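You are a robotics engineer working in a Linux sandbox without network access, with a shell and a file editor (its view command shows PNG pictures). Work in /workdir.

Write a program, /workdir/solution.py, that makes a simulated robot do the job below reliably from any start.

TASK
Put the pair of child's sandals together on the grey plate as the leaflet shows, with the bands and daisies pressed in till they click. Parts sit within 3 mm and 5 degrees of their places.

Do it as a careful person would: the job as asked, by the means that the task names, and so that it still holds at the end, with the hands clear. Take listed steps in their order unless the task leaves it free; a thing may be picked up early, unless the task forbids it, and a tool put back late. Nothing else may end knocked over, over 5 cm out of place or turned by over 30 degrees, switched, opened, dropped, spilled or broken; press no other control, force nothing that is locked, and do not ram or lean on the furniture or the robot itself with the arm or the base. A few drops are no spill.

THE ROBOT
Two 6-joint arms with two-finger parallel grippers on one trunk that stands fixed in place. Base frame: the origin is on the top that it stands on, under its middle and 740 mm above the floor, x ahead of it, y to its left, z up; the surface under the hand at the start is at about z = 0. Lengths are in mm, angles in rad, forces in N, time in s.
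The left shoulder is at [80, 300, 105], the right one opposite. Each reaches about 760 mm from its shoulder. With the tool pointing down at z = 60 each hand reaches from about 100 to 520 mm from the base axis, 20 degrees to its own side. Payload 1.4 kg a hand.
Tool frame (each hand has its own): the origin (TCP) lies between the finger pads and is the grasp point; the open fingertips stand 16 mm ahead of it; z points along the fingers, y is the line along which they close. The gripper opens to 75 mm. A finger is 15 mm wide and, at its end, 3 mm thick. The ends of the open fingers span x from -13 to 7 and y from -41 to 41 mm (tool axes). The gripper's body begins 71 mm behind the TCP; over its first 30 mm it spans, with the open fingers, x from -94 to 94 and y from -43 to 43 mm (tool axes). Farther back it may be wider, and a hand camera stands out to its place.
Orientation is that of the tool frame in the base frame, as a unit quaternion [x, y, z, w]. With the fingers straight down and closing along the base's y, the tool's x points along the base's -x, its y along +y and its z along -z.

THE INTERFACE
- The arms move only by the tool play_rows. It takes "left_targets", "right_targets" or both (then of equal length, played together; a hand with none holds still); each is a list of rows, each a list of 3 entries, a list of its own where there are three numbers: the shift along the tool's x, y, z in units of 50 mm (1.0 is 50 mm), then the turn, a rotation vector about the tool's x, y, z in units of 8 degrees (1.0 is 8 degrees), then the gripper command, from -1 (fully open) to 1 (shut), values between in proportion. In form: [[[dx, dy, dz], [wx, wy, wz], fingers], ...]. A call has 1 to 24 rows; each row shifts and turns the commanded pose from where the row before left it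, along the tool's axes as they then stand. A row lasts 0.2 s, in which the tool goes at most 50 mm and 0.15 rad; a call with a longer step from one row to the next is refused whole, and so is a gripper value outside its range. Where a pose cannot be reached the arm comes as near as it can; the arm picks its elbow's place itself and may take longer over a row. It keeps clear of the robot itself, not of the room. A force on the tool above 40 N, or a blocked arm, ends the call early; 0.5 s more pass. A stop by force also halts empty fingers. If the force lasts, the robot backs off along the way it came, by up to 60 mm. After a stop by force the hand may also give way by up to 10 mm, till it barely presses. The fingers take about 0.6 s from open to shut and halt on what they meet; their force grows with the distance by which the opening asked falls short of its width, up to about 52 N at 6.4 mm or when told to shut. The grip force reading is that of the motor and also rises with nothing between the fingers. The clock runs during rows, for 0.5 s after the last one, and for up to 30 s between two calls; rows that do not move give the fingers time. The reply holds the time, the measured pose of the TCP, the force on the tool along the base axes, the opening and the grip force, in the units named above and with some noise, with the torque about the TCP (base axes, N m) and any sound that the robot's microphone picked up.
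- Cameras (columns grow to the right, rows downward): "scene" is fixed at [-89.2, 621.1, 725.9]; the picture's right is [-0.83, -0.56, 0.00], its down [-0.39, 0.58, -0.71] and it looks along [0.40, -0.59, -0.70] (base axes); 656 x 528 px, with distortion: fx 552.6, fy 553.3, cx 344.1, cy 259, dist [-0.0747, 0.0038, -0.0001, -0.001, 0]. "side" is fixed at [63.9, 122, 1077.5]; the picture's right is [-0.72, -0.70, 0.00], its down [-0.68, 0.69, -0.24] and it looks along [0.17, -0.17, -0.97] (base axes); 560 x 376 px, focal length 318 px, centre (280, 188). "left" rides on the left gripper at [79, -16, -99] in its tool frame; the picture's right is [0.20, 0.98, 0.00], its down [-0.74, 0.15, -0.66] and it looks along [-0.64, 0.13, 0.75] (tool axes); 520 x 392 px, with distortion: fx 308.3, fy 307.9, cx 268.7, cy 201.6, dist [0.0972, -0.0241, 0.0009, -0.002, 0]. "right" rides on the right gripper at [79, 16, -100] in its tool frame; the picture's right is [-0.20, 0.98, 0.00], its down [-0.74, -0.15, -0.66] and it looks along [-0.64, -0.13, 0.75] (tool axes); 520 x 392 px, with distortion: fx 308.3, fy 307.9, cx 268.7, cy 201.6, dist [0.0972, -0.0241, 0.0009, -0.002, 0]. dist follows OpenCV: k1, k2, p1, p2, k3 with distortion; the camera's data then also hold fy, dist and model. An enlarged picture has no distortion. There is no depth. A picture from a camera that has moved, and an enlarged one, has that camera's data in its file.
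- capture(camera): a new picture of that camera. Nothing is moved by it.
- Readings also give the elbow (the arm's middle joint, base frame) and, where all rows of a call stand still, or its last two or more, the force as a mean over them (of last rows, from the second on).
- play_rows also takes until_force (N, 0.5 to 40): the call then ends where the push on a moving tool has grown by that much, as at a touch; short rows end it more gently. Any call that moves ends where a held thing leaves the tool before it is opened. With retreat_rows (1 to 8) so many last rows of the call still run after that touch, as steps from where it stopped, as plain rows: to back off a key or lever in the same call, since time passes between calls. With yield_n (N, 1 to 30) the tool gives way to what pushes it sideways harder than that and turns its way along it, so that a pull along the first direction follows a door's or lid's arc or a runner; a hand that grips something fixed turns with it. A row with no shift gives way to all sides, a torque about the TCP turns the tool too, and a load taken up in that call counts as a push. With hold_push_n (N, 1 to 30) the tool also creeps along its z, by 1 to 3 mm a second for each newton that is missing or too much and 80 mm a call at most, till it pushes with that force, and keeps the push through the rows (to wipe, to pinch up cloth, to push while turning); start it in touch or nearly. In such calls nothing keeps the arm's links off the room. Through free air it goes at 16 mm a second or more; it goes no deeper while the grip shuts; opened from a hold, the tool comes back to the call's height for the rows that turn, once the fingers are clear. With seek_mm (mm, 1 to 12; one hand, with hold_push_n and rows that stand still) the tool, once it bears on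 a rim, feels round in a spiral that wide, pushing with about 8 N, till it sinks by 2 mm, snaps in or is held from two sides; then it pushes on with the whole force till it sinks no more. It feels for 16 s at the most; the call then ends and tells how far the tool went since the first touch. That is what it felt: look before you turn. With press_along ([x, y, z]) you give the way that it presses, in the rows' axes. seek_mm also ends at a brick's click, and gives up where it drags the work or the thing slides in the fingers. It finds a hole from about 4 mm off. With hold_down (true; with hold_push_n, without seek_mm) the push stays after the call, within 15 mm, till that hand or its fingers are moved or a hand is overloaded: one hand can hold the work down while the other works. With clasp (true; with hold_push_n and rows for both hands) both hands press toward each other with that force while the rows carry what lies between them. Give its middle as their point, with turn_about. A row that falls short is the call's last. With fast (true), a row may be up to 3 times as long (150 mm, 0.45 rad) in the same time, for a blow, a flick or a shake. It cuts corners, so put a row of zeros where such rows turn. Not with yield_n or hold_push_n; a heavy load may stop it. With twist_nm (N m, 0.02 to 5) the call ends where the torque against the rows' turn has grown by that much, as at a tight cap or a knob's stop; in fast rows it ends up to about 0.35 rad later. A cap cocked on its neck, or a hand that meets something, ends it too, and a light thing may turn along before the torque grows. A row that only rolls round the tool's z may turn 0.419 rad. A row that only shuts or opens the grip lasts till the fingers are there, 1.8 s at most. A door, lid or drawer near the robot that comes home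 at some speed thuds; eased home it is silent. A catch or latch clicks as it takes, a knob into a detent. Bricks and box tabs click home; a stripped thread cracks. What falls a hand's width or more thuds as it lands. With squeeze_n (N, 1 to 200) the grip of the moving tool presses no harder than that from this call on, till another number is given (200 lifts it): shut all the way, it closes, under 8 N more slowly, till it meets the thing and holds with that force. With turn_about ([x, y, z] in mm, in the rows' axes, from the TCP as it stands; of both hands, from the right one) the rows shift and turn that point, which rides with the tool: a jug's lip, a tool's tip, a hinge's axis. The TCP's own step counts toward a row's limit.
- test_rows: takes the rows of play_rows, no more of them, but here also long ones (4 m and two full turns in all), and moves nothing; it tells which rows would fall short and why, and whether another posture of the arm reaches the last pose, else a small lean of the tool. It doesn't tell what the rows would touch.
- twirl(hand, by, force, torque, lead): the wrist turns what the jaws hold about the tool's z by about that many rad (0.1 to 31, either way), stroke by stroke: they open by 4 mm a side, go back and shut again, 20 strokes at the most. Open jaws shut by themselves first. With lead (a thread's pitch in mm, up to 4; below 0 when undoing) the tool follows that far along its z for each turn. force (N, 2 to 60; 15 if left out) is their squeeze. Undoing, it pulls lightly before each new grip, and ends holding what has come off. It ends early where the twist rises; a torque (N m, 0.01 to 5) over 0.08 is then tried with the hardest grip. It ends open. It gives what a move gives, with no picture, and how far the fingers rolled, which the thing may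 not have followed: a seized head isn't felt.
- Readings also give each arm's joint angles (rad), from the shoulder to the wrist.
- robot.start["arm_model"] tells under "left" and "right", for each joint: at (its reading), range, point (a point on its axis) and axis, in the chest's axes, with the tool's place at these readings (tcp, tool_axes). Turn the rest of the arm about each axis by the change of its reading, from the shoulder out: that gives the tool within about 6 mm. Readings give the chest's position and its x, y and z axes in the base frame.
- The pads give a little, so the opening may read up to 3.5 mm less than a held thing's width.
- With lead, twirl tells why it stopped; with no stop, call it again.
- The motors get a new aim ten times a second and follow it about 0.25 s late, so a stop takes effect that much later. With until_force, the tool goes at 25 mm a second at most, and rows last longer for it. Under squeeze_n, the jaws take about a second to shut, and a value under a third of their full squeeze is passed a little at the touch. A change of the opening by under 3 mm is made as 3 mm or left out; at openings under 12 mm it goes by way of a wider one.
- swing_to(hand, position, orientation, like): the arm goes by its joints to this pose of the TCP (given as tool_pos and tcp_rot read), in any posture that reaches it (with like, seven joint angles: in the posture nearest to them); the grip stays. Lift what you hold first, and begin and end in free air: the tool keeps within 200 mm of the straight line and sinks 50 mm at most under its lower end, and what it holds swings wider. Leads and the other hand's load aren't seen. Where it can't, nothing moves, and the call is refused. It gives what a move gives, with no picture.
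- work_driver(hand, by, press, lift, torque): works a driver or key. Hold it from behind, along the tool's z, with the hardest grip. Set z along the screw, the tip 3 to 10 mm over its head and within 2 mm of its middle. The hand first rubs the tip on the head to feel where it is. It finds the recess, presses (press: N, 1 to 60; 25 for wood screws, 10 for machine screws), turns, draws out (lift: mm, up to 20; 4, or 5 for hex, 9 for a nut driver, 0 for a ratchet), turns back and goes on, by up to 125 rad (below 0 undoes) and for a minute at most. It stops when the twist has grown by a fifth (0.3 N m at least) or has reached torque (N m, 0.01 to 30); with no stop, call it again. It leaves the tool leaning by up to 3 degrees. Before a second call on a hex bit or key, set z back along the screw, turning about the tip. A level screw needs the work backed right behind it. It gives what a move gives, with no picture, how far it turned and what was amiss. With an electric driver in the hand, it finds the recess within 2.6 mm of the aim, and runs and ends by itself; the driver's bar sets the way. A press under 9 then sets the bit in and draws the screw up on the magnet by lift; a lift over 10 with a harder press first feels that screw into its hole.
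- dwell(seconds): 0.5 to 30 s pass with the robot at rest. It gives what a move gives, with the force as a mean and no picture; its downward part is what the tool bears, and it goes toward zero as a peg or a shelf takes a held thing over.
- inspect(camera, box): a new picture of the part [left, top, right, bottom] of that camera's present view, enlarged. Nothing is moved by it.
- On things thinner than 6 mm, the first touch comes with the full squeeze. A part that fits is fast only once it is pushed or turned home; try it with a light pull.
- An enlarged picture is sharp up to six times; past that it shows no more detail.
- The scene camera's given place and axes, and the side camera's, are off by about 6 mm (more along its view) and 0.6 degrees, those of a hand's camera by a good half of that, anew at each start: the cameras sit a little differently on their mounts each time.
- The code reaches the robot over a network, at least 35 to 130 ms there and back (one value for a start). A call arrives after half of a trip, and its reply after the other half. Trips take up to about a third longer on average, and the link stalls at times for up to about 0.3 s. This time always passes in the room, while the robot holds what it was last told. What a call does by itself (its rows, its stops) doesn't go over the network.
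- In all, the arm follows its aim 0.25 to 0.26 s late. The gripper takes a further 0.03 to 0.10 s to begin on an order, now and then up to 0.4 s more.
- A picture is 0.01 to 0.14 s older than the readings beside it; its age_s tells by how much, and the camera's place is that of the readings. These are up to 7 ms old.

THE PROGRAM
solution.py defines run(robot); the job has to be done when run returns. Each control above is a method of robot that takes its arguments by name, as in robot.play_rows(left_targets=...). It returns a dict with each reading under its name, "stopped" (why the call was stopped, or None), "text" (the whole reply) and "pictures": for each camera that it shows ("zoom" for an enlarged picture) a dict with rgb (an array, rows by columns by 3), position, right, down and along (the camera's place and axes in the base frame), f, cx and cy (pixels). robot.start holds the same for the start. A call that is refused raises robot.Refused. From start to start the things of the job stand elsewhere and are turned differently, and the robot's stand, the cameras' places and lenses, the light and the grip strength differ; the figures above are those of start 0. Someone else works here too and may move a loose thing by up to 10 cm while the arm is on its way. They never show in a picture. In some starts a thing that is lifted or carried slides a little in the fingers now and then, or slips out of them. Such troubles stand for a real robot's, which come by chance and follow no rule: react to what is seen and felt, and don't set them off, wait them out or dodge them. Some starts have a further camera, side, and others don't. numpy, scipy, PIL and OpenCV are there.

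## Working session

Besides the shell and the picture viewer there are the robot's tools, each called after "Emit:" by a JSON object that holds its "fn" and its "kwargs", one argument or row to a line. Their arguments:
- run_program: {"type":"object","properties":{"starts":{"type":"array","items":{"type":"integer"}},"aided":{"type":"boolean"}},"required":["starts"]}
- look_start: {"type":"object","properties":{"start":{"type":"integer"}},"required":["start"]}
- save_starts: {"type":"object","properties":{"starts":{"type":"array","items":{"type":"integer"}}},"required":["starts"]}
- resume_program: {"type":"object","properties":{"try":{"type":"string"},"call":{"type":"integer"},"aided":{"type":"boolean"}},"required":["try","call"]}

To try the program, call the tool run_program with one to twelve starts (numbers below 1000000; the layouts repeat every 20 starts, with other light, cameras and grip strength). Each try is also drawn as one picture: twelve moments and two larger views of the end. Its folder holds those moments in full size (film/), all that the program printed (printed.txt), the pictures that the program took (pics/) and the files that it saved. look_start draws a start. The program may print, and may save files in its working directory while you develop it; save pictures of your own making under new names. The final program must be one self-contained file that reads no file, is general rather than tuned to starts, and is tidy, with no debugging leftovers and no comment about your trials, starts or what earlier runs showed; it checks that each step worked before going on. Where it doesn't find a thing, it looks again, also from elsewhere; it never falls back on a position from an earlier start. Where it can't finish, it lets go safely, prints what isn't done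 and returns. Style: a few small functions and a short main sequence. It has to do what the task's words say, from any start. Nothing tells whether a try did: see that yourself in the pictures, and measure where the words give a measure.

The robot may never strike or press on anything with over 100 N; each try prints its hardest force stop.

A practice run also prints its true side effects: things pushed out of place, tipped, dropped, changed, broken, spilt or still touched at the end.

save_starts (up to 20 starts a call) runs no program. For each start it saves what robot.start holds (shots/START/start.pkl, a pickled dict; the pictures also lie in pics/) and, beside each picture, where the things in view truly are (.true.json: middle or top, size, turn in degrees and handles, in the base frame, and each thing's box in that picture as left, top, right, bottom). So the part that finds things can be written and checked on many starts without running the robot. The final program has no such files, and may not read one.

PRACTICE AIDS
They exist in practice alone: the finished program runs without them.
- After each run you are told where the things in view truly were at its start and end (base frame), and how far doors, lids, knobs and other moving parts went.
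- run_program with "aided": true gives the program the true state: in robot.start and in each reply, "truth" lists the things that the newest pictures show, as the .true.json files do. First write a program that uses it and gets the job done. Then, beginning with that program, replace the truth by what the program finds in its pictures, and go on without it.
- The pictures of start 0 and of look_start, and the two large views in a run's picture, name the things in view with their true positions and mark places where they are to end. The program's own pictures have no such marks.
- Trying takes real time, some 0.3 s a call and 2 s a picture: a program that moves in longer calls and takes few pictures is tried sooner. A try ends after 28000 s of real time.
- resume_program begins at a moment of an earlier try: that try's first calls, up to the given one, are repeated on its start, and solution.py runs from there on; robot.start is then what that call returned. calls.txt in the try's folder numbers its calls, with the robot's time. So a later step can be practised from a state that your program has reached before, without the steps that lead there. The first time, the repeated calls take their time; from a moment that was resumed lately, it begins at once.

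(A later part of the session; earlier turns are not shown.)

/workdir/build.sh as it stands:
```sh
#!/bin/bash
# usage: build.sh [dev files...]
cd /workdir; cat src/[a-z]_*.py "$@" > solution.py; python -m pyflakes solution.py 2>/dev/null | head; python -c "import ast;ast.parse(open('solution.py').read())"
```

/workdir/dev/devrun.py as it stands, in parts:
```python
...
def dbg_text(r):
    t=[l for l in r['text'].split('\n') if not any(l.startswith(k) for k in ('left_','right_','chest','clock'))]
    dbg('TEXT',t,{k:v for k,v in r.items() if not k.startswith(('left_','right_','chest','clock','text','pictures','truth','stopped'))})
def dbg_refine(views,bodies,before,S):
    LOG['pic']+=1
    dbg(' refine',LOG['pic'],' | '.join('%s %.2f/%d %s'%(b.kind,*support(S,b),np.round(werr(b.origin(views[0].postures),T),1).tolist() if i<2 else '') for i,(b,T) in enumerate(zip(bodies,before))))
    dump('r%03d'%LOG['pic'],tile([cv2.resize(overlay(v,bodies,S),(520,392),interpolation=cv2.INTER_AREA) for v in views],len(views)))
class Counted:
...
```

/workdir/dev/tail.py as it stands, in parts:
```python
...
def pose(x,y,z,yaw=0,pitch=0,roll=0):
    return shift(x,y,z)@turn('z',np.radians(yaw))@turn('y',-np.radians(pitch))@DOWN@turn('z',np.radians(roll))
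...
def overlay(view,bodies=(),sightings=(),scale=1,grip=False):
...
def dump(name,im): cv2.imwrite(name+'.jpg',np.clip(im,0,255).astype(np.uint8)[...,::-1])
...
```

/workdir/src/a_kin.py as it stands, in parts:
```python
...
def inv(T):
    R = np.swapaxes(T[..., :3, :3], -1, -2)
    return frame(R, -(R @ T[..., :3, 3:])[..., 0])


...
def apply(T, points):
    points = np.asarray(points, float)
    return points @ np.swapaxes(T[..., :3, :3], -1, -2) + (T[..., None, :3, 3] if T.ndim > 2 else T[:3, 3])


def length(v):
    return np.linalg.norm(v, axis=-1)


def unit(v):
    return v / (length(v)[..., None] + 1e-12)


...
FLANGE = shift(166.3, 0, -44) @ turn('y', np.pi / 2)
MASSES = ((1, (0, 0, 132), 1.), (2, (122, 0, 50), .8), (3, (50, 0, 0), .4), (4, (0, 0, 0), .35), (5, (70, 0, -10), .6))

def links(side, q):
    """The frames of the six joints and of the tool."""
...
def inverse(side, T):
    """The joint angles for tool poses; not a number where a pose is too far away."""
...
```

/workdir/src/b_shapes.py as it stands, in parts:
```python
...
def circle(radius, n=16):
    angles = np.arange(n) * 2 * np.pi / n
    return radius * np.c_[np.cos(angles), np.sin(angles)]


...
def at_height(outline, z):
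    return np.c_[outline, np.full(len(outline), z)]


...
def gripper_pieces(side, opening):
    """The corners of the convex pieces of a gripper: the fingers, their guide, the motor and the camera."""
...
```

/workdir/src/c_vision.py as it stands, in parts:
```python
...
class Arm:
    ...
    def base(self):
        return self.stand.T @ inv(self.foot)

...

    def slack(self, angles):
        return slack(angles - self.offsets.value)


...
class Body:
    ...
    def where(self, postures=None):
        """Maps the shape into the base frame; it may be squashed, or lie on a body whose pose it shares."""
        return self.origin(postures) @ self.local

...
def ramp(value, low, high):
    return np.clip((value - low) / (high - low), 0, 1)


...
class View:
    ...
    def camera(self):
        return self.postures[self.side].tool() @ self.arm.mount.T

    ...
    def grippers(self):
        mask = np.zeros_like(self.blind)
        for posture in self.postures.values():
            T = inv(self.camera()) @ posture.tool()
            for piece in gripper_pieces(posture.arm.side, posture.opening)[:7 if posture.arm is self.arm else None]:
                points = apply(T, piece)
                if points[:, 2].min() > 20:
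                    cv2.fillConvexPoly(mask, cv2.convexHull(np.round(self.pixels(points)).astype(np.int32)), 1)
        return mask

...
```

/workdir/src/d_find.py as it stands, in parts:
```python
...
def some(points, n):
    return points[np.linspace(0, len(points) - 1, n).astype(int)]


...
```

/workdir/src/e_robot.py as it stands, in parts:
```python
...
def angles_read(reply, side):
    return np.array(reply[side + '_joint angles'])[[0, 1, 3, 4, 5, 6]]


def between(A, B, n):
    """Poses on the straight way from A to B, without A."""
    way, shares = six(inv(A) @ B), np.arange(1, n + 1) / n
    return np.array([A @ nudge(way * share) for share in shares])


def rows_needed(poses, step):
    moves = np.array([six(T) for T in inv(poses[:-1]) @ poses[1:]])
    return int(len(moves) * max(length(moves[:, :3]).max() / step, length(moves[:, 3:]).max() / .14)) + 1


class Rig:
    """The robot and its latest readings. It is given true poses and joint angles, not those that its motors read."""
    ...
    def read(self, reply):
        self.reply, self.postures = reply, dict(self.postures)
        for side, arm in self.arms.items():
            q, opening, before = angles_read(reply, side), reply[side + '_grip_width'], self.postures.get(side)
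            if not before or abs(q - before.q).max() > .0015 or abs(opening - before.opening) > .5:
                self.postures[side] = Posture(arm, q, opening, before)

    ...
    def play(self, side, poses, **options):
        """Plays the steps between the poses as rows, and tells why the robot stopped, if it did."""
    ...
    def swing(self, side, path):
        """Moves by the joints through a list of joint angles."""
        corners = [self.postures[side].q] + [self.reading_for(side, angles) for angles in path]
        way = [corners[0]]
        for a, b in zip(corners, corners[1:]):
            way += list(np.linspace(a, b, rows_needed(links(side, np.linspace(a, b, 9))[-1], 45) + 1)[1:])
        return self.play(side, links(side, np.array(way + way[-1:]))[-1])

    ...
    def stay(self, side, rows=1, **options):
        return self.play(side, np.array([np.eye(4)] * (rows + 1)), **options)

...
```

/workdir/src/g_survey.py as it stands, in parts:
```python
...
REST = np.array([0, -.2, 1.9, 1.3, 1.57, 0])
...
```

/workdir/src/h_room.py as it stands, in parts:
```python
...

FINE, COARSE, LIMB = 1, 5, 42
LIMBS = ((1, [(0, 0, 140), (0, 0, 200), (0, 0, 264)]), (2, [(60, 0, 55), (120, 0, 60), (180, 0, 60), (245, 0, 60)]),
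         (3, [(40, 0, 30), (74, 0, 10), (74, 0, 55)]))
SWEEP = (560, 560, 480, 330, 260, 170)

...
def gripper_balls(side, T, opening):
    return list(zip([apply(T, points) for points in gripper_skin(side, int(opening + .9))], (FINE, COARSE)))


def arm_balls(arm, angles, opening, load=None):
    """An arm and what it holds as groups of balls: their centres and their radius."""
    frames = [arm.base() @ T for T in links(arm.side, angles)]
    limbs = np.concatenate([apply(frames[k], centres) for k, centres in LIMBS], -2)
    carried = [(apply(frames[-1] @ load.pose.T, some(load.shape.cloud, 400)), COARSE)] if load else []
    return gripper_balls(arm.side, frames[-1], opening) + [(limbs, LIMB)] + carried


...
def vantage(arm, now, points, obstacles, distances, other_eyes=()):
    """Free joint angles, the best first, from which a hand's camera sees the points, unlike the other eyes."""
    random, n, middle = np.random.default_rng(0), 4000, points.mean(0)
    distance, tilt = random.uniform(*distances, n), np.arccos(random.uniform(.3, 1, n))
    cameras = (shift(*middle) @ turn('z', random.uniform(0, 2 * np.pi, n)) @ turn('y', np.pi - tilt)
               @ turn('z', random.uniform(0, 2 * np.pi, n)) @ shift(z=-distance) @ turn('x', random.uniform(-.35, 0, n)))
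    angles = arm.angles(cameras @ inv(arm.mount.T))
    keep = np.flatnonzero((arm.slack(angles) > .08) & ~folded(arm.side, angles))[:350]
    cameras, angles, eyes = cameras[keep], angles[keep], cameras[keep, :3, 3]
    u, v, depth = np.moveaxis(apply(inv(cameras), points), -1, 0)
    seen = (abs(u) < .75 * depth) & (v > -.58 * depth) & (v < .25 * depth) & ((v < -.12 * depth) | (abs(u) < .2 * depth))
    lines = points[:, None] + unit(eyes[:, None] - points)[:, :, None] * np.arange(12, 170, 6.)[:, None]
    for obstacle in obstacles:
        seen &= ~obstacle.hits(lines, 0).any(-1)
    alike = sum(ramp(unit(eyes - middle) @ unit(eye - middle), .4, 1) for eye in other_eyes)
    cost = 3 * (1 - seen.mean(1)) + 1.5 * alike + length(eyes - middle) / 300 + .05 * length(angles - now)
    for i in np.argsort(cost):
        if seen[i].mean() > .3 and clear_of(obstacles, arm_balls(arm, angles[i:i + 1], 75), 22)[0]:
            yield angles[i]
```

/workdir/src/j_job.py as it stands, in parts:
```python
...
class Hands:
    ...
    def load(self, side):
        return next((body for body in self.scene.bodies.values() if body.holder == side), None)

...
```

```bash
cd /workdir && python - <<'E'
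p='src/h_room.py';s=open(p).read()
s=s.replace('''LIMBS = ((1, [(0, 0, 140), (0, 0, 200), (0, 0, 264)]), (2, [(60, 0, 55), (120, 0, 60), (180, 0, 60), (245, 0, 60)]),
         (3, [(40, 0, 30), (74, 0, 10), (74, 0, 55)]))
''','').replace("FINE, COARSE, LIMB = 1, 5, 42","FINE, COARSE = 1, 5")
s=s.replace('''    frames = [arm.base() @ T for T in links(arm.side, angles)]
    limbs = np.concatenate([apply(frames[k], centres) for k, centres in LIMBS], -2)
    carried = [(apply(frames[-1] @ load.pose.T, some(load.shape.cloud, 400)), COARSE)] if load else []
    return gripper_balls(arm.side, frames[-1], opening) + [(limbs, LIMB)] + carried
''','''    tool = arm.base() @ links(arm.side, angles)[-1]
    carried = [(apply(tool @ load.pose.T, some(load.shape.cloud, 400)), COARSE)] if load else []
    return gripper_balls(arm.side, tool, opening) + [(arm.limbs(angles), LIMB)] + carried
''')
s=s.replace('''    alike = sum(''','''    limbs = arm.limbs(angles)[:, None] - eyes[:, None, None]
    rays = unit(points - eyes[:, None])[:, :, None]
    seen &= ((length(np.cross(limbs, rays)) > LIMB) | ((limbs * rays).sum(-1) < 0)).all(-1)
    grazing = ramp(unit(eyes - middle)[:, 2], .7, .3)
    alike = sum(''')
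s=s.replace("+ 1.5 * alike +","+ 1.5 * alike + grazing +")
open(p,'w').write(s)
p='src/a_kin.py';s=open(p).read()
s=s.replace('''MASSES =''','''LIMB, LIMBS = 42, ((1, [(0, 0, 140), (0, 0, 200), (0, 0, 264)]), (2, [(x, 0, 60) for x in (50, 100, 150, 200, 245)]),
                   (3, [(40, 0, 30), (74, 0, 10), (74, 0, 55)]))
MASSES =''')
open(p,'w').write(s)
p='src/c_vision.py';s=open(p).read()
s=s.replace('''    def slack(self, angles):
''','''    def limbs(self, angles):
        """The centres of balls that hold the arm up to the wrist."""
        frames = links(self.side, angles)
        return np.concatenate([apply(self.base() @ frames[k], centres) for k, centres in LIMBS], -2)

    def slack(self, angles):
''')
s=s.replace('''            for piece in gripper_pieces(posture.arm.side, posture.opening)[:7 if posture.arm is self.arm else None]:
                points = apply(T, piece)
                if points[:, 2].min() > 20:
''','''            pieces = gripper_pieces(posture.arm.side, posture.opening)[:7 if posture.arm is self.arm else None]
            balls = [centre + at_height(circle(LIMB - 8), 0) for centre in apply(inv(self.camera()), posture.arm.limbs(posture.q))]
            for points in [apply(T, piece) for piece in pieces] + balls:
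                if points[:, 2].min() > 20:
''')
open(p,'w').write(s)
p='dev/devrun.py';s=open(p).read()
s=s.replace("overlay(v,bodies,S)","overlay(v,bodies,S,grip=True)")
s=s.replace("""if not k.startswith(('left_','right_','chest','clock','text','pictures','truth','stopped'))})""","""if not k.startswith(('left','right','chest','clock','text','pictures','truth','stopped'))})""").replace("for k in ('left_','right_','chest','clock'))]","for k in ('left','right','chest','clock'))]")
open(p,'w').write(s)
E
echo '{"first":2,"last":8,"cp":["019_start0",128]}' > dev/cfg.json;./build.sh dev/tail.py dev/devrun.py
```

```text
(no output)
```

Emit:
{"fn": "resume_program", "kwargs": {
  "try": "runs/019_start0",
  "call": 128
}}

```text
start 0: the program ran to its end; ended at 452 s after 238 calls; force stops 0; side effects: none; picture: runs/020_start0/film.png
truly, at the start (base frame, mm): sandal assembly plate middle [310.0, -40.0, 8.0], turned -90.0 degrees; left sandal tread middle [277.0, 95.0, 25.0], turned 23.0 degrees; left cork platform middle [301.0, 240.0, 23.0], turned 5.0 degrees; left footbed middle [293.0, 340.0, 19.0], turned 5.0 degrees; right sandal tread middle [285.0, -170.0, 29.0], turned 142.0 degrees; right cork platform middle [303.0, -322.0, 23.0], turned 0.0 degrees; right footbed middle [303.0, -422.0, 19.0], turned 0.0 degrees; instep band middle [553.0, 379.0, 8.0], turned -93.0 degrees; middle band middle [487.0, 151.0, 32.0], turned 5.0 degrees; left toe band middle [585.0, 272.0, 8.0], turned 119.0 degrees; daisy stud middle [434.0, 274.0, 15.0], turned -36.0 degrees; instep band middle [485.0, -379.0, 19.0], turned -74.0 degrees; middle band middle [481.0, -218.0, 32.0], turned 0.0 degrees; right toe band middle [563.0, -312.0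, 8.0], turned 92.0 degrees; daisy stud middle [439.0, -245.0, 15.0], turned -131.0 degrees; right sandal parts board middle [345.0, -323.0, 11.0], turned -90.0 degrees
truly, at the end (base frame, mm): sandal assembly plate middle [310.0, -40.0, 8.0], turned -90.0 degrees; left sandal tread middle [308.0, 9.0, 21.0], turned 0.0 degrees; left cork platform middle [308.0, 9.0, 21.0], turned 0.0 degrees; left footbed middle [308.0, 10.0, 31.0], turned 0.0 degrees; right sandal tread middle [310.0, -91.0, 21.0], turned 0.0 degrees; right cork platform middle [310.0, -91.0, 21.0], turned 0.0 degrees; right footbed middle [310.0, -91.0, 31.0], turned 0.0 degrees; instep band middle [302.0, 13.0, 51.0], turned -180.0 degrees; middle band middle [487.0, 151.0, 32.0], turned 5.0 degrees; left toe band middle [585.0, 272.0, 8.0], turned 119.0 degrees; daisy stud middle [434.0, 274.0, 15.0], turned -36.0 degrees; instep band middle [303.0, -94.0, 51.0], turned -1.0 degrees; middle band middle [481.0, -218.0, 32.0], turned 0.0 degrees; right toe band middle [563.0, -312.0, 8.0], turned 92.0 degrees; daisy stud middle [439.0, -245.0, 15.0], turned -131.0 degrees; duster middle [264.0, 505.0, 19.0], its own corners [[333.0, 550.0, 1.0], [312.0, 476.0, 18.0], [174.0, 454.0, 1.0], [177.0, 536.0, 11.0]], 24% lying open
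.8, 0.1, 3.0, 0.3, -0.1, -0.2] | cork 0.00/0  | tread 0.00/0 
[300] left at [ 0.01 -0.33 -0.11 -0.43  0.22  0.36]
== checkpoint 299 (7, ('instep', 'right')) t=363
[304]  refine 44 instep 0.79/126 [-0.9, 0.3, -1.0, -0.0, 0.2, -0.1]
[305] close_in 14 [-2.44  2.16 -0.46  0.4   0.84 -0.17] None
[307]  refine 45 instep 0.78/122 [-1.3, -1.1, 3.9, -5.1, -8.7, -3.8]
[308] close_in 0 [-0.98 -0.54 -2.9   0.07  0.65  0.07] None
[310] grip right width 7.0 for 3.15 force 29.0
[312]  refine 46 instep 0.91/105 [0.5, 4.5, 1.8, -1.1, -3.0, 6.1]
[320]  refine 47 instep 0.88/142 [1.2, -3.0, -0.5, 0.7, -1.0, 1.5]
[321] close_in 14 [-1.4  -0.94  2.19 -0.05 -0.06 -1.12] None
[324]  refine 48 instep 0.92/144 [0.0, -0.4, 0.3, 0.2, -0.0, -0.0]
[325] close_in 0 [ 0.18  0.89  0.03  0.16 -0.28  0.08] None
[327] grip left width 15.4 for 16.0 force 25.1
[331]  refine 49 instep 0.84/151 [0.1, -0.4, -0.5, 0.0, 0.3, 0.0]
[338]  refine 50 instep 0.63/42 [-0.9, 0.4, -0.2, -1.6, -0.9, -1.0]
[339] close_in 14 [-2.91  0.54  0.17  0.09 -0.78  1.04] None
[342]  refine 51 instep 0.60/53 [-0.4, -1.2, 0.1, -0.1, -0.9, 0.0]
[343] close_in 0 [-0.69  0.31 -0.12 -0.12  0.01  0.33] None
[345] grip right width 15.6 for 16.0 force 22.3
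[349]  refine 52 instep 0.67/41 [-2.7, 0.3, 1.1, 1.0, -3.2, 2.2]
[353]  refine 53 instep 0.63/51 [0.6, -2.2, -0.2, -1.4, -0.1, -2.8] | footbed 0.90/234 [0.9, 1.2, -0.5, -0.3, -0.1, 0.6] | cork 0.00/0  | tread 0.00/0 
[353] miss [ 0.43 -0.98 38.7  -0.28 -0.22 -3.97]
[356]  refine 54 instep 0.68/54 [0.1, -0.3, 0.3, -0.5, -0.2, -0.3] | footbed 0.96/220 [-0.3, 0.6, 0.6, 0.0, -0.1, 0.0] | cork 0.00/0  | tread 0.00/0 
[356] miss [-0.37 -3.82 21.64 -1.24  0.07 -0.72]
[359]  refine 55 instep 0.69/53 [0.1, -0.3, 0.4, -0.3, -0.0, -0.2] | footbed 0.97/221 [0.2, -0.1, -0.0, 0.1, 0.0, -0.0] | cork 0.00/0  | tread 0.00/0 
[359] miss [ 0.42 -2.3  15.44 -0.84 -0.33  0.01]
[360] in [-0.35 -0.72  0.81 -0.29 -0.15  0.15]  None [1.6, 3.4, 6.0]
[360] TEXT [] {}
[361] pressed [-0.76 -1.84 -4.39 -0.07 -0.51  0.03] [-1.3, 2.8, 26.1]
[361] TEXT ['heard: snap'] {'heard': 'snap'}
[362]  refine 56 instep 0.68/54 [0.3, -1.2, 1.9, -1.3, 1.1, -1.0] | footbed 0.96/203 [-0.7, -3.3, -3.4, -0.3, 0.4, -0.2] | cork 0.00/0  | tread 0.47/46 
[362] miss [ 0.09  0.06  0.87 -1.11  0.23 -0.77]
[366]  refine 57 instep 0.84/91 [0.6, 2.2, 2.8, 0.3, -0.5, 0.2] | footbed 0.98/182 [0.7, 2.3, 2.7, 0.1, -0.2, 0.1] | cork 0.00/0  | tread 0.00/0 
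[366] left at [ 0.07  0.05  1.04 -0.98 -0.04 -0.7 ]
== checkpoint 365 end t=452
```

```bash
cd /workdir && cat runs/020_start0/printed.txt | cut -c1-230
```

```text
== checkpoint 128 (2, ('cork', 'left')) t=154
[134]  refine 1 cork 1.00/96 [-0.4, -0.6, 0.2, 0.2, 0.0, 0.0]
[135] close_in 14 [ 1.06 -0.71  1.33 -0.08 -0.27  0.09] None
[137]  refine 2 cork 1.00/96 [0.1, 0.3, -0.3, 0.1, -0.0, -0.1]
[138] close_in 0 [-0.25 -0.18 -0.42  0.14  0.11  0.2 ] None
[140] grip left width 56.3 for 55.7 force 11.2
[142]  refine 3 cork 0.80/64 [0.4, 0.0, 1.8, -0.2, -0.3, 0.6]
[145]  refine 4 cork 0.80/64 [0.0, -0.0, 0.1, -0.1, 0.1, 0.0] | tread 0.00/0 [0.0, 0.0, 0.0, 0.0, 0.0, 0.0]
[145] miss [ 0.08 -0.09 45.22 -0.09 -0.33 -0.23]
[148]  refine 5 cork 0.80/64 [0.1, 0.1, -0.3, 0.0, -0.0, -0.0] | tread 1.00/5 [1.5, 0.3, 0.0, -0.0, 0.0, 0.1]
[148] miss [-1.44  2.6  26.51  0.31  0.05 -0.05]
[151]  refine 6 cork 1.00/80 [-0.6, -0.2, 0.4, 0.1, 0.1, 0.1] | tread 0.00/0 [0.0, 0.0, 0.0, 0.0, 0.0, 0.0]
[151] miss [-0.67 -0.06 20.47  0.54  0.25 -0.1 ]
[152] in [ 0.56 -0.48 -0.42 -0.27 -0.04  0.24]  None [0.5, -0.3, 6.1]
[152] TEXT [] {}
[153]  refine 7 cork 0.67/64 [0.2, 0.4, -0.1, 0.1, 0.0, 0.6] | tread 0.00/0 [0.0, 0.0, 0.0, 0.0, 0.0, 0.0]
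[153] miss [ 0.79 -0.05 -0.55 -0.18 -0.04  0.87]
[157]  refine 8 cork 0.67/64 [-0.8, 0.4, 0.5, 0.3, 0.1, -0.2] | tread 0.00/0 [0.0, 0.0, 0.0, 0.0, 0.0, 0.0]
[157] left at [-0.01  0.37 -0.05  0.08  0.05  0.62]
== checkpoint 156 (3, ('cork', 'right')) t=192
[162]  refine 9 cork 1.00/96 [-2.2, -0.4, -0.7, -0.4, 0.3, -0.0]
[163] close_in 14 [ 0.01  0.52 -0.67  0.26 -0.24  0.51] None
[165]  refine 10 cork 1.00/96 [0.3, 0.0, 0.1, 0.0, -0.1, -0.1]
[166] close_in 0 [ 0.16  0.1   0.04 -0.07 -0.13 -0.04] None
[168] grip right width 56.5 for 55.7 force 12.9
[170]  refine 11 cork 0.75/48 [0.2, 1.0, 1.7, 0.3, 0.2, 0.2]
[173]  refine 12 cork 0.75/48 [0.2, -0.1, -0.2, 0.1, 0.0, -0.1] | tread 1.00/4 [-0.1, -0.6, -0.0, 0.0, -0.0, -0.0]
[173] miss [ 2.18 -2.57 42.17 -0.23 -0.03  0.04]
[176]  refine 13 cork 0.75/48 [0.1, -0.2, -0.2, 0.2, -0.1, 0.2] | tread 0.00/0 [0.0, 0.0, 0.0, 0.0, 0.0, 0.0]
[176] miss [ 0.46  0.08 29.65 -0.08 -0.15  0.29]
[179]  refine 14 cork 1.00/64 [-0.2, 0.2, 0.2, -0.3, 0.1, -0.3] | tread 0.00/0 [0.0, 0.0, 0.0, 0.0, 0.0, 0.0]
[179] miss [-0.94  0.78 19.32 -0.5   0.23 -0.31]
[180] in [-0.75  0.41 -1.57 -0.09  0.19 -0.48]  None [3.7, 3.1, 6.0]
[180] TEXT [] {}
[181]  refine 15 cork 0.50/32 [0.0, -0.1, 0.1, -0.0, -0.1, 0.0] | tread 0.00/0 [0.0, 0.0, 0.0, 0.0, 0.0, 0.0]
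[181] miss [-0.73  0.28 -1.46 -0.14  0.13 -0.45]
[185]  refine 16 cork 0.67/64 [0.3, 0.2, 1.1, 0.0, -0.1, 0.0] | tread 0.00/0 [0.0, 0.0, 0.0, 0.0, 0.0, 0.0]
[185] left at [-0.44  0.52 -0.36 -0.1  -0.   -0.42]
== checkpoint 184 (4, ('footbed', 'left')) t=223
[190]  refine 17 footbed 0.83/171 [-0.5, -0.3, 0.4, 0.1, 0.1, 0.0]
[191] close_in 14 [ 1.18 -0.53  0.18 -0.18 -0.1   0.02] None
[193]  refine 18 footbed 0.75/150 [-0.5, 0.8, -0.2, 0.3, 0.2, 0.1]
[194] close_in 0 [ 0.17  0.06 -0.   -0.25 -0.19  0.35] None
[196] grip left width 56.8 for 55.7 force 7.4
[198]  refine 19 footbed 0.88/130 [0.4, -0.3, 1.4, -0.3, -0.4, -0.0]
[203]  refine 20 footbed 0.78/259 [0.3, -0.0, -0.4, 0.0, 0.1, 0.2] | cork 0.60/48 [-0.9, -0.2, -0.4, 0.0, -0.0, 0.2] | tread 0.15/6 
[203] miss [-1.46 -3.85 29.13 -0.02 -0.03 -0.71]
[207]  refine 21 footbed 0.91/350 [-1.1, -1.4, -0.1, -0.1, 0.0, -0.2] | cork 0.67/32 [0.6, -0.6, 0.3, 0.1, 0.0, -0.1] | tread 0.26/10 
[207] miss [-2.04  3.29 11.43  0.29  0.39  0.1 ]
[211]  refine 22 footbed 0.90/344 [-0.1, 0.1, -0.5, 0.0, 0.1, 0.0] | cork 0.50/16 [0.0, -0.7, 0.4, 0.0, 0.1, -0.2] | tread 0.51/20 
[211] miss [ 0.32  1.54  8.02 -0.03  0.09  0.34]
[212] in [-0.82  0.23 -0.84 -0.2  -0.06  0.06]  None [3.5, -2.5, 6.8]
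[212] TEXT [] {}
[214]  refine 23 footbed 0.90/344 [0.8, 0.5, 0.1, -0.1, -0.1, 0.2] | cork 0.00/0 [-1.3, 0.4, 0.1, -0.0, -0.0, 0.1] | tread 0.79/31 
[214] miss [ 1.26  0.34 -0.87 -0.26 -0.1   0.19]
[219]  refine 24 footbed 0.90/456 [0.3, 0.6, 0.3, -0.0, -0.1, 0.0] | cork 0.00/0 [0.7, 1.3, 0.2, -0.0, -0.0, 0.4] | tread 0.79/31 
[219] left at [ 0.95 -0.46 -0.79 -0.27 -0.18 -0.15]
== checkpoint 217 (5, ('footbed', 'right')) t=258
[224]  refine 25 footbed 0.84/178 [-1.9, 0.6, 0.2, -0.0, 0.2, -0.0]
[225] close_in 14 [-0.99  0.22  0.79  0.5   0.53 -0.04] None
[227]  refine 26 footbed 0.91/168 [-0.1, -1.4, -0.1, -0.1, -0.1, -0.2]
[228] close_in 0 [ 1.49  0.51 -0.1   0.27 -0.12  0.11] None
[230] grip right width 56.5 for 55.7 force 13.0
[232]  refine 27 footbed 0.89/126 [-0.9, 0.7, 0.9, 0.0, 0.1, 0.4]
[237]  refine 28 footbed 0.55/246 [0.2, 0.5, 0.2, 0.2, 0.2, -0.1] | cork 0.29/32 [-0.6, 0.4, -0.7, 0.3, -0.1, 0.2] | tread 1.00/9 
[237] miss [ 3.15 -1.26 32.33 -0.31 -0.04 -0.12]
[241]  refine 29 footbed 0.78/337 [0.5, -0.0, -0.2, 0.0, -0.0, -0.1] | cork 0.00/0 [0.4, -0.7, 0.0, -0.0, 0.0, 0.0] | tread 0.94/17 
[241] miss [-0.35 -0.76 12.5  -0.35 -0.05 -0.43]
[245]  refine 30 footbed 0.76/330 [-0.2, 0.7, 0.2, 0.1, 0.0, 0.0] | cork 0.00/0 [0.5, -0.7, 0.0, 0.0, -0.0, -0.1] | tread 0.84/16 
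[245] miss [-0.53  1.31  6.2   0.13  0.13 -0.35]
[246] in [-0.59  1.06  0.19  0.08  0.18 -0.34]  None [0.2, 0.0, 5.7]
[246] TEXT [] {}
[248]  refine 31 footbed 0.75/317 [0.1, 0.6, 0.3, 0.2, 0.0, -0.1] | cork 0.00/0 [-1.1, 0.4, -0.1, -0.0, -0.0, -0.7] | tread 0.82/14 
[248] miss [0.54 1.27 0.52 0.23 0.26 0.23]
[253]  refine 32 footbed 0.84/437 [0.1, 0.2, 0.1, -0.6, -0.3, 0.2] | cork 0.00/0 [0.2, -1.3, 0.2, 0.0, -0.0, 0.1] | tread 0.78/14 
[253] left at [ 0.45  2.79  0.48 -0.35 -0.06  0.32]
== checkpoint 251 (6, ('instep', 'left')) t=298
[258]  refine 33 instep 0.88/147 [-0.2, 0.8, -1.4, 0.0, 0.8, -0.1]
[259] close_in 14 [-3.63 -1.14 -1.47  0.01  1.06 -0.04] None
[261]  refine 34 instep 0.88/144 [0.0, -0.7, 0.1, 0.2, 0.0, -0.1]
[262] close_in 0 [-0.17  0.16  0.48 -0.17 -0.24  0.25] None
[264] grip left width 5.3 for 3.15 force 25.2
[266]  refine 35 instep 0.96/110 [0.5, -2.4, 4.2, 1.7, -1.3, -0.6]
[272]  refine 36 instep 0.96/198 [-1.2, -1.0, -1.7, 0.2, -0.3, -0.7]
[273] close_in 14 [ 2.18  1.23  2.41  0.29 -0.31 -0.13] None
[276]  refine 37 instep 0.95/169 [-0.3, -0.3, 0.6, -0.2, -0.2, 0.1]
[277] close_in 0 [ 1.57 -0.68  0.19  0.25  0.12 -0.89] None
[279] grip right width 15.4 for 16.0 force 24.9
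[283]  refine 38 instep 0.85/193 [-0.3, -0.4, 1.4, -0.1, -0.1, 0.6]
[287]  refine 39 instep 0.77/67 [0.2, 0.5, 0.2, 0.3, 0.2, 0.1] | footbed 0.96/122 [0.8, -0.0, -1.4, -0.1, 0.1, 0.1] | cork 0.00/0  | tread 0.00/0 
[287] miss [ 2.7  -0.33 36.95  0.25 -0.43 -0.52]
[290]  refine 40 instep 0.85/73 [0.1, 0.2, -0.2, -0.0, -0.1, -0.3] | footbed 1.00/200 [-0.2, 0.1, 0.2, -0.1, -0.0, -0.1] | cork 0.00/0  | tread 0.90/9 
[290] miss [-2.17 -4.54 20.17 -0.67  0.35 -0.18]
[293]  refine 41 instep 0.72/63 [-0.5, 0.1, 0.0, 0.1, 0.3, 0.6] | footbed 1.00/185 [0.8, -0.0, -0.1, 0.0, -0.0, -0.0] | cork 0.00/0  | tread 0.00/0 
[293] miss [-0.38  1.79 17.72  0.49  0.17  0.78]
[294] in [-2.16  0.51  0.12 -0.04  0.39  0.85]  None [2.6, 1.5, 7.8]
[294] TEXT [] {}
[295] pressed [-2.28 -1.17 -4.78  0.32  0.11  0.74] [-1.8, -3.1, 24.4]
[295] TEXT ['heard: snap'] {'heard': 'snap'}
[296]  refine 42 instep 0.73/65 [0.7, 0.2, 1.4, -0.4, -0.0, 0.1] | footbed 0.99/192 [-2.0, -1.2, -2.9, -0.4, 0.2, 0.1] | cork 0.00/0  | tread 0.34/18 
[296] miss [ 0.26  0.03 -0.45  0.27 -0.15  0.77]
[300]  refine 43 instep 0.79/95 [1.5, -0.4, 3.3, -0.4, 0.2, -0.6] | footbed 0.97/173 [1.8, 0.1, 3.0, 0.3, -0.1, -0.2] | cork 0.00/0  | tread 0.00/0 
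[300] left at [ 0.01 -0.33 -0.11 -0.43  0.22  0.36]
== checkpoint 299 (7, ('instep', 'right')) t=363
[304]  refine 44 instep 0.79/126 [-0.9, 0.3, -1.0, -0.0, 0.2, -0.1]
[305] close_in 14 [-2.44  2.16 -0.46  0.4   0.84 -0.17] None
[307]  refine 45 instep 0.78/122 [-1.3, -1.1, 3.9, -5.1, -8.7, -3.8]
[308] close_in 0 [-0.98 -0.54 -2.9   0.07  0.65  0.07] None
[310] grip right width 7.0 for 3.15 force 29.0
[312]  refine 46 instep 0.91/105 [0.5, 4.5, 1.8, -1.1, -3.0, 6.1]
[320]  refine 47 instep 0.88/142 [1.2, -3.0, -0.5, 0.7, -1.0, 1.5]
[321] close_in 14 [-1.4  -0.94  2.19 -0.05 -0.06 -1.12] None
[324]  refine 48 instep 0.92/144 [0.0, -0.4, 0.3, 0.2, -0.0, -0.0]
[325] close_in 0 [ 0.18  0.89  0.03  0.16 -0.28  0.08] None
[327] grip left width 15.4 for 16.0 force 25.1
[331]  refine 49 instep 0.84/151 [0.1, -0.4, -0.5, 0.0, 0.3, 0.0]
[338]  refine 50 instep 0.63/42 [-0.9, 0.4, -0.2, -1.6, -0.9, -1.0]
[339] close_in 14 [-2.91  0.54  0.17  0.09 -0.78  1.04] None
[342]  refine 51 instep 0.60/53 [-0.4, -1.2, 0.1, -0.1, -0.9, 0.0]
[343] close_in 0 [-0.69  0.31 -0.12 -0.12  0.01  0.33] None
[345] grip right width 15.6 for 16.0 force 22.3
[349]  refine 52 instep 0.67/41 [-2.7, 0.3, 1.1, 1.0, -3.2, 2.2]
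[353]  refine 53 instep 0.63/51 [0.6, -2.2, -0.2, -1.4, -0.1, -2.8] | footbed 0.90/234 [0.9, 1.2, -0.5, -0.3, -0.1, 0.6] | cork 0.00/0  | tread 0.00/0 
[353] miss [ 0.43 -0.98 38.7  -0.28 -0.22 -3.97]
[356]  refine 54 instep 0.68/54 [0.1, -0.3, 0.3, -0.5, -0.2, -0.3] | footbed 0.96/220 [-0.3, 0.6, 0.6, 0.0, -0.1, 0.0] | cork 0.00/0  | tread 0.00/0 
[356] miss [-0.37 -3.82 21.64 -1.24  0.07 -0.72]
[359]  refine 55 instep 0.69/53 [0.1, -0.3, 0.4, -0.3, -0.0, -0.2] | footbed 0.97/221 [0.2, -0.1, -0.0, 0.1, 0.0, -0.0] | cork 0.00/0  | tread 0.00/0 
[359] miss [ 0.42 -2.3  15.44 -0.84 -0.33  0.01]
[360] in [-0.35 -0.72  0.81 -0.29 -0.15  0.15]  None [1.6, 3.4, 6.0]
[360] TEXT [] {}
[361] pressed [-0.76 -1.84 -4.39 -0.07 -0.51  0.03] [-1.3, 2.8, 26.1]
[361] TEXT ['heard: snap'] {'heard': 'snap'}
[362]  refine 56 instep 0.68/54 [0.3, -1.2, 1.9, -1.3, 1.1, -1.0] | footbed 0.96/203 [-0.7, -3.3, -3.4, -0.3, 0.4, -0.2] | cork 0.00/0  | tread 0.47/46 
[362] miss [ 0.09  0.06  0.87 -1.11  0.23 -0.77]
[366]  refine 57 instep 0.84/91 [0.6, 2.2, 2.8, 0.3, -0.5, 0.2] | footbed 0.98/182 [0.7, 2.3, 2.7, 0.1, -0.2, 0.1] | cork 0.00/0  | tread 0.00/0 
[366] left at [ 0.07  0.05  1.04 -0.98 -0.04 -0.7 ]
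== checkpoint 365 end t=452
```

```bash
cd /workdir && cat > dev/e6.py <<'E'
def run(robot):
    rig=Rig(robot);L=[];rng=np.random.default_rng(1)
    for h,C in (('left',pose(300,40,150,-30,10)),('right',pose(380,-120,140,70,20))):
        rig.read(robot.swing_to(hand=h,position=list(C[:3,3]),orientation=list(Rotation.from_matrix(C[:3,:3]).as_quat())))
        q0=q=inverse(h,C)
        def log(tag): L.append((h,tag,q.copy(),angles_read(rig.reply,h),rig.reply['clock']))
        log('swing');rig.stay(h,3);log('stay')
        for i in range(26):
            d=rng.choice([0,4,8,16,30],6)*1e-3*np.where(rng.random(6)<.5+(q0-q)*4,1,-1)
            if i%3: d=abs(d)*np.sign(last+1e-9)
            last=d
            ends=links(h,np.array([q,q+d]))[-1];way=between(*ends,rows_needed(ends,4))
            rig.play(h,np.array([ends[0],*way,ends[1]]));q=q+d;log('move')
            rig.stay(h);log('stay')
        rig.swing(h,[REST])
    pickle.dump(L,open('L.pkl','wb'))
E
./build.sh dev/tail.py dev/e6.py
```

```text
(no output)
```

Emit:
{"fn": "run_program", "kwargs": {
  "starts": [0,3,7]
}}

```text
start 0: the program ran to its end; ended at 121 s after 110 calls; force stops 0; side effects: none; picture: runs/021_start0/film.png
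truly, at the start (base frame, mm): sandal assembly plate middle [310.0, -40.0, 8.0], turned -90.0 degrees; left sandal tread middle [277.0, 95.0, 25.0], turned 23.0 degrees; left cork platform middle [301.0, 240.0, 23.0], turned 5.0 degrees; left footbed middle [293.0, 340.0, 19.0], turned 5.0 degrees; right sandal tread middle [285.0, -170.0, 29.0], turned 142.0 degrees; right cork platform middle [303.0, -322.0, 23.0], turned 0.0 degrees; right footbed middle [303.0, -422.0, 19.0], turned 0.0 degrees; instep band middle [553.0, 379.0, 8.0], turned -93.0 degrees; middle band middle [487.0, 151.0, 32.0], turned 5.0 degrees; left toe band middle [585.0, 272.0, 8.0], turned 119.0 degrees; daisy stud middle [434.0, 274.0, 15.0], turned -36.0 degrees; instep band middle [485.0, -379.0, 19.0], turned -74.0 degrees; middle band middle [481.0, -218.0, 32.0], turned 0.0 degrees; right toe band middle [563.0, -312.0, 8.0], turned 92.0 degrees; daisy stud middle [439.0, -245.0, 15.0], turned -131.0 degrees; right sandal parts board middle [345.0, -323.0, 11.0], turned -90.0 degrees
truly, at the end (base frame, mm): sandal assembly plate middle [310.0, -40.0, 8.0], turned -90.0 degrees; left sandal tread middle [277.0, 95.0, 25.0], turned 23.0 degrees; left cork platform middle [301.0, 240.0, 23.0], turned 5.0 degrees; left footbed middle [293.0, 340.0, 19.0], turned 5.0 degrees; right sandal tread middle [285.0, -170.0, 29.0], turned 142.0 degrees; right cork platform middle [303.0, -322.0, 23.0], turned 0.0 degrees; right footbed middle [303.0, -422.0, 19.0], turned 0.0 degrees; instep band middle [553.0, 379.0, 8.0], turned -93.0 degrees; middle band middle [487.0, 151.0, 32.0], turned 5.0 degrees; left toe band middle [585.0, 272.0, 8.0], turned 119.0 degrees; daisy stud middle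 [434.0, 274.0, 15.0], turned -36.0 degrees; instep band middle [485.0, -379.0, 19.0], turned -74.0 degrees; middle band middle [481.0, -218.0, 32.0], turned 0.0 degrees; right toe band middle [563.0, -312.0, 8.0], turned 92.0 degrees; daisy stud middle [439.0, -245.0, 15.0], turned -131.0 degrees; right sandal parts board middle [345.0, -323.0, 11.0], turned -90.0 degrees

start 3: the program ran to its end; ended at 121 s after 110 calls; force stops 0; side effects: none; picture: runs/021_start3/film.png
truly, at the start (base frame, mm): sandal assembly plate middle [311.0, 77.0, 8.0], turned -87.0 degrees; left sandal tread middle [235.0, 227.0, 25.0], turned -17.0 degrees; left cork platform middle [323.0, 357.0, 23.0], turned 0.0 degrees; left footbed middle [323.0, 457.0, 19.0], turned 0.0 degrees; right sandal tread middle [282.0, -75.0, 27.0], turned 18.0 degrees; right cork platform middle [321.0, -207.0, 23.0], turned 0.0 degrees; right footbed middle [321.0, -307.0, 19.0], turned 0.0 degrees; instep band middle [533.0, 436.0, 13.0], turned -152.0 degrees; middle band middle [501.0, 253.0, 32.0], turned 0.0 degrees; left toe band middle [507.0, 352.0, 20.0], turned -77.0 degrees; daisy stud middle [450.0, 308.0, 21.0], turned -90.0 degrees; instep band middle [520.0, -395.0, 8.0], turned 123.0 degrees; middle band middle [499.0, -102.0, 32.0], turned 0.0 degrees; right toe band middle [499.0, -212.0, 31.0], turned 0.0 degrees; daisy stud middle [455.0, -248.0, 15.0], turned 154.0 degrees; left sandal parts board middle [365.0, 358.0, 11.0], turned -90.0 degrees
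truly, at the end (base frame, mm): sandal assembly plate middle [311.0, 77.0, 8.0], turned -87.0 degrees; left sandal tread middle [235.0, 227.0, 25.0], turned -17.0 degrees; left cork platform middle [323.0, 357.0, 23.0], turned 0.0 degrees; left footbed middle [323.0, 457.0, 19.0], turned 0.0 degrees; right sandal tread middle [282.0, -75.0, 27.0], turned 18.0 degrees; right cork platform middle [321.0, -207.0, 23.0], turned 0.0 degrees; right footbed middle [321.0, -307.0, 19.0], turned 0.0 degrees; instep band middle [533.0, 436.0, 13.0], turned -152.0 degrees; middle band middle [501.0, 253.0, 32.0], turned 0.0 degrees; left toe band middle [507.0, 352.0, 20.0], turned -77.0 degrees; daisy stud middle [450.0, 308.0, 21.0], turned -90.0 degrees; instep band middle [520.0, -395.0, 8.0], turned 123.0 degrees; middle band middle [499.0, -102.0, 32.0], turned 0.0 degrees; right toe band middle [499.0, -212.0, 31.0], turned 0.0 degrees; daisy stud middle [455.0, -248.0, 15.0], turned 154.0 degrees; left sandal parts board middle [365.0, 358.0, 11.0], turned -90.0 degrees

start 7: the program ran to its end; ended at 121 s after 110 calls; force stops 0; side effects: none; picture: runs/021_start7/film.png
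truly, at the start (base frame, mm): sandal assembly plate middle [303.0, 61.0, 8.0], turned -90.0 degrees; left sandal tread middle [323.0, 257.0, 29.0], turned 0.0 degrees; left cork platform middle [323.0, 357.0, 23.0], turned 0.0 degrees; left footbed middle [323.0, 457.0, 19.0], turned 0.0 degrees; right sandal tread middle [238.0, -68.0, 24.0], turned -16.0 degrees; right cork platform middle [313.0, -216.0, 23.0], turned 1.0 degrees; right footbed middle [315.0, -316.0, 19.0], turned 1.0 degrees; instep band middle [578.0, 465.0, 8.0], turned 160.0 degrees; middle band middle [467.0, 203.0, 13.0], turned -50.0 degrees; left toe band middle [585.0, 358.0, 8.0], turned 26.0 degrees; daisy stud middle [453.0, 384.0, 15.0], turned 178.0 degrees; instep band middle [493.0, -322.0, 40.0], turned 1.0 degrees; middle band middle [488.0, -107.0, 32.0], turned 1.0 degrees; right toe band middle [491.0, -217.0, 31.0], turned 1.0 degrees; daisy stud middle [446.0, -231.0, 15.0], turned 105.0 degrees; left sandal parts board middle [365.0, 358.0, 11.0], turned -90.0 degrees
truly, at the end (base frame, mm): sandal assembly plate middle [303.0, 61.0, 8.0], turned -90.0 degrees; left sandal tread middle [323.0, 257.0, 29.0], turned 0.0 degrees; left cork platform middle [323.0, 357.0, 23.0], turned 0.0 degrees; left footbed middle [323.0, 457.0, 19.0], turned 0.0 degrees; right sandal tread middle [238.0, -68.0, 24.0], turned -16.0 degrees; right cork platform middle [313.0, -216.0, 23.0], turned 1.0 degrees; right footbed middle [315.0, -316.0, 19.0], turned 1.0 degrees; instep band middle [578.0, 465.0, 8.0], turned 160.0 degrees; middle band middle [467.0, 203.0, 13.0], turned -50.0 degrees; left toe band middle [585.0, 358.0, 8.0], turned 26.0 degrees; daisy stud middle [453.0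, 384.0, 15.0], turned 178.0 degrees; instep band middle [493.0, -322.0, 40.0], turned 1.0 degrees; middle band middle [488.0, -107.0, 32.0], turned 1.0 degrees; right toe band middle [491.0, -217.0, 31.0], turned 1.0 degrees; daisy stud middle [446.0, -231.0, 15.0], turned 105.0 degrees; left sandal parts board middle [365.0, 358.0, 11.0], turned -90.0 degrees
```

```bash
cd /workdir && cat > dev/w2.py <<'E'
import pickle,numpy as np,glob
np.set_printoptions(linewidth=200)
for f in sorted(glob.glob('/workdir/runs/021_start*/L.pkl')):
    L=pickle.load(open(f,'rb'));print(f)
    for h in ('left','right'):
        X=[l for l in L if l[0]==h];C=np.array([l[2] for l in X])*1e3;M=np.array([l[3] for l in X])*1e3
        if f.endswith('0/L.pkl') and h=='left':
            for i in range(2,len(X),2): print(' '.join('%4d'%v for v in np.round(C[i]-C[i-1])),' | ',' '.join('%4d'%v for v in np.round(M[i]-C[i])),' | ',' '.join('%4d'%v for v in np.round(M[i+1]-M[i])))
        out=[]
        for j in range(6):
            best=None
            for d in np.arange(0,25,.5):
              for b in np.arange(-25,25,.5):
                x=M[1,j];e=[]
                for i in range(3,len(X),2):
                    x=np.clip(M[i-2,j],C[i,j]+b-d,C[i,j]+b+d);e.append(M[i,j]-x)
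                r=np.sqrt(np.mean(np.square(e)))
                if best is None or r<best[0]: best=(r,d,b)
            out.append('rms%.1f d%.1f b%.1f (ol %.1f)'%(*best,np.std(M[1::2,j]-C[1::2,j])))
        print(h,' | '.join(out))
E
python dev/w2.py
```

```text
/workdir/runs/021_start0/L.pkl
  -8    8   16  -30    0    0  |     2   -1   -4   10   -6   -3  |     0    0    0    0    0    0
   0    0   30  -16   30    8  |    -1   -2   -1    7  -13   -8  |     0    0    0   -2    0    0
  30    4    8   -4    0   16  |    -3   -6    3    4   -8   -6  |     0    0    0    0    0    0
 -30    4  -16    0   -4  -30  |     0   -2   -4    6   -4    8  |     0    0    0    0    0    0
  -8    0  -16    8  -30   -8  |     1   -2    4   -2   12    9  |     0    0    0    0   -1    0
  -8    8  -16    8  -30  -16  |    -3   -6    7   -9    7    6  |     0    0    0    0   -1    0
  -4    0    8    0    4  -30  |    -1   -1   -1   -7    3    8  |     0    0    0    0    0   -2
  -4   16    8   30   30   -4  |     2   -1    0   -6   -4    7  |     0    0   -2    2    0    0
  -4   30   16    8    8   -8  |     0   -5   -2   -8   -5    8  |     0    0    0    0    0    0
  -4    4  -16   16   30    4  |     1   -4    4   -9   -9    4  |     0    0    0    0    0    0
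   0   16  -16    0    8    4  |    -3   -4    4   -7  -13    0  |     0    0    0    0    0    0
   0   16   -8   16    0    8  |     1   -1    0   -9   -6   -5  |     0    0    0    0    0    0
  16  -30    0   -4    0    4  |    -3    8   -6   -1   -6   -7  |     2    0    0    0    0    0
   0   -8    8  -16    8    8  |     1    6   -3    6   -7   -3  |     0   -2    2    0    0    0
   0    0    0   -4    8    4  |     1    6   -3    8   -6   -5  |     0   -2    0    0    0    0
 -16  -16   16   -8    4   30  |     1    8   -5    9  -10   -9  |     0    0    0   -2    0    0
 -30   -8    4  -16   30    4  |     0    3   -2    8  -13   -8  |     0    0    0    0    0    0
 -16  -30   30    0   30   16  |    -2    4   -1    1   -9   -8  |     0    0    0    0    1    0
   0   16  -30   16  -16   -8  |     0   -2    0   -5    5    0  |     0    0    0    2    0    0
  30    4  -30   16  -16   -4  |    -4   -2    5  -10    5    4  |     0    0    0    0    0    0
   8   16  -30    8  -16   -4  |    -3   -1    2  -10    9    6  |     0    0    0    0   -2    0
   4  -16    4  -30  -16   16  |    -2    7    0    5   13   -8  |     0    0    0    0    0    0
  16    0    4   -4    0    8  |    -1    1    3    2    9   -4  |     0    2   -2    1   -2   -2
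   4    4    4  -16   16    4  |    -3    6  -10   14   -7   -4  |     0    0    0    0    0    0
   8    0  -30    0   -4   16  |     0    3    3    4   -3   -8  |     0    0    0    0    0    0
  16   16  -30    4   -8    0  |    -1    0   -1    2    3   -5  |     0    0   -1    0    0    0
left rms1.6 d0.5 b-0.5 (ol 1.7) | rms2.3 d4.0 b1.5 (ol 4.0) | rms3.2 d2.0 b0.5 (ol 3.7) | rms2.8 d7.0 b-0.5 (ol 6.9) | rms2.6 d8.0 b-1.0 (ol 7.3) | rms1.6 d6.5 b0.5 (ol 6.1)
right rms1.9 d1.0 b-1.0 (ol 2.0) | rms2.0 d3.0 b-1.5 (ol 3.8) | rms2.6 d1.0 b1.5 (ol 3.0) | rms2.4 d5.0 b-0.5 (ol 5.6) | rms2.0 d10.5 b1.0 (ol 8.7) | rms1.8 d8.5 b-1.5 (ol 7.1)
/workdir/runs/021_start3/L.pkl
left rms2.0 d0.5 b0.0 (ol 2.1) | rms2.4 d4.5 b1.0 (ol 4.5) | rms4.6 d2.0 b0.5 (ol 4.9) | rms3.0 d7.5 b-0.5 (ol 7.4) | rms2.2 d8.5 b0.0 (ol 7.3) | rms2.9 d7.5 b-0.5 (ol 7.1)
right rms1.8 d1.0 b-0.5 (ol 2.1) | rms2.6 d3.0 b0.0 (ol 3.9) | rms3.4 d2.5 b-0.5 (ol 4.0) | rms2.4 d8.5 b1.0 (ol 7.7) | rms1.8 d9.0 b1.0 (ol 8.3) | rms1.5 d6.5 b-0.5 (ol 5.9)
/workdir/runs/021_start7/L.pkl
left rms1.3 d1.0 b-1.0 (ol 1.5) | rms2.2 d3.5 b0.5 (ol 4.0) | rms3.1 d1.0 b0.5 (ol 3.1) | rms2.6 d6.5 b1.0 (ol 6.3) | rms1.5 d8.0 b-1.0 (ol 7.1) | rms2.2 d9.0 b-1.0 (ol 7.6)
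right rms1.6 d1.0 b-0.5 (ol 1.7) | rms2.9 d4.5 b-1.5 (ol 4.9) | rms4.1 d0.5 b1.0 (ol 4.0) | rms2.5 d7.0 b1.5 (ol 6.6) | rms2.0 d8.0 b0.0 (ol 7.5) | rms1.9 d8.0 b-0.5 (ol 7.3)
```

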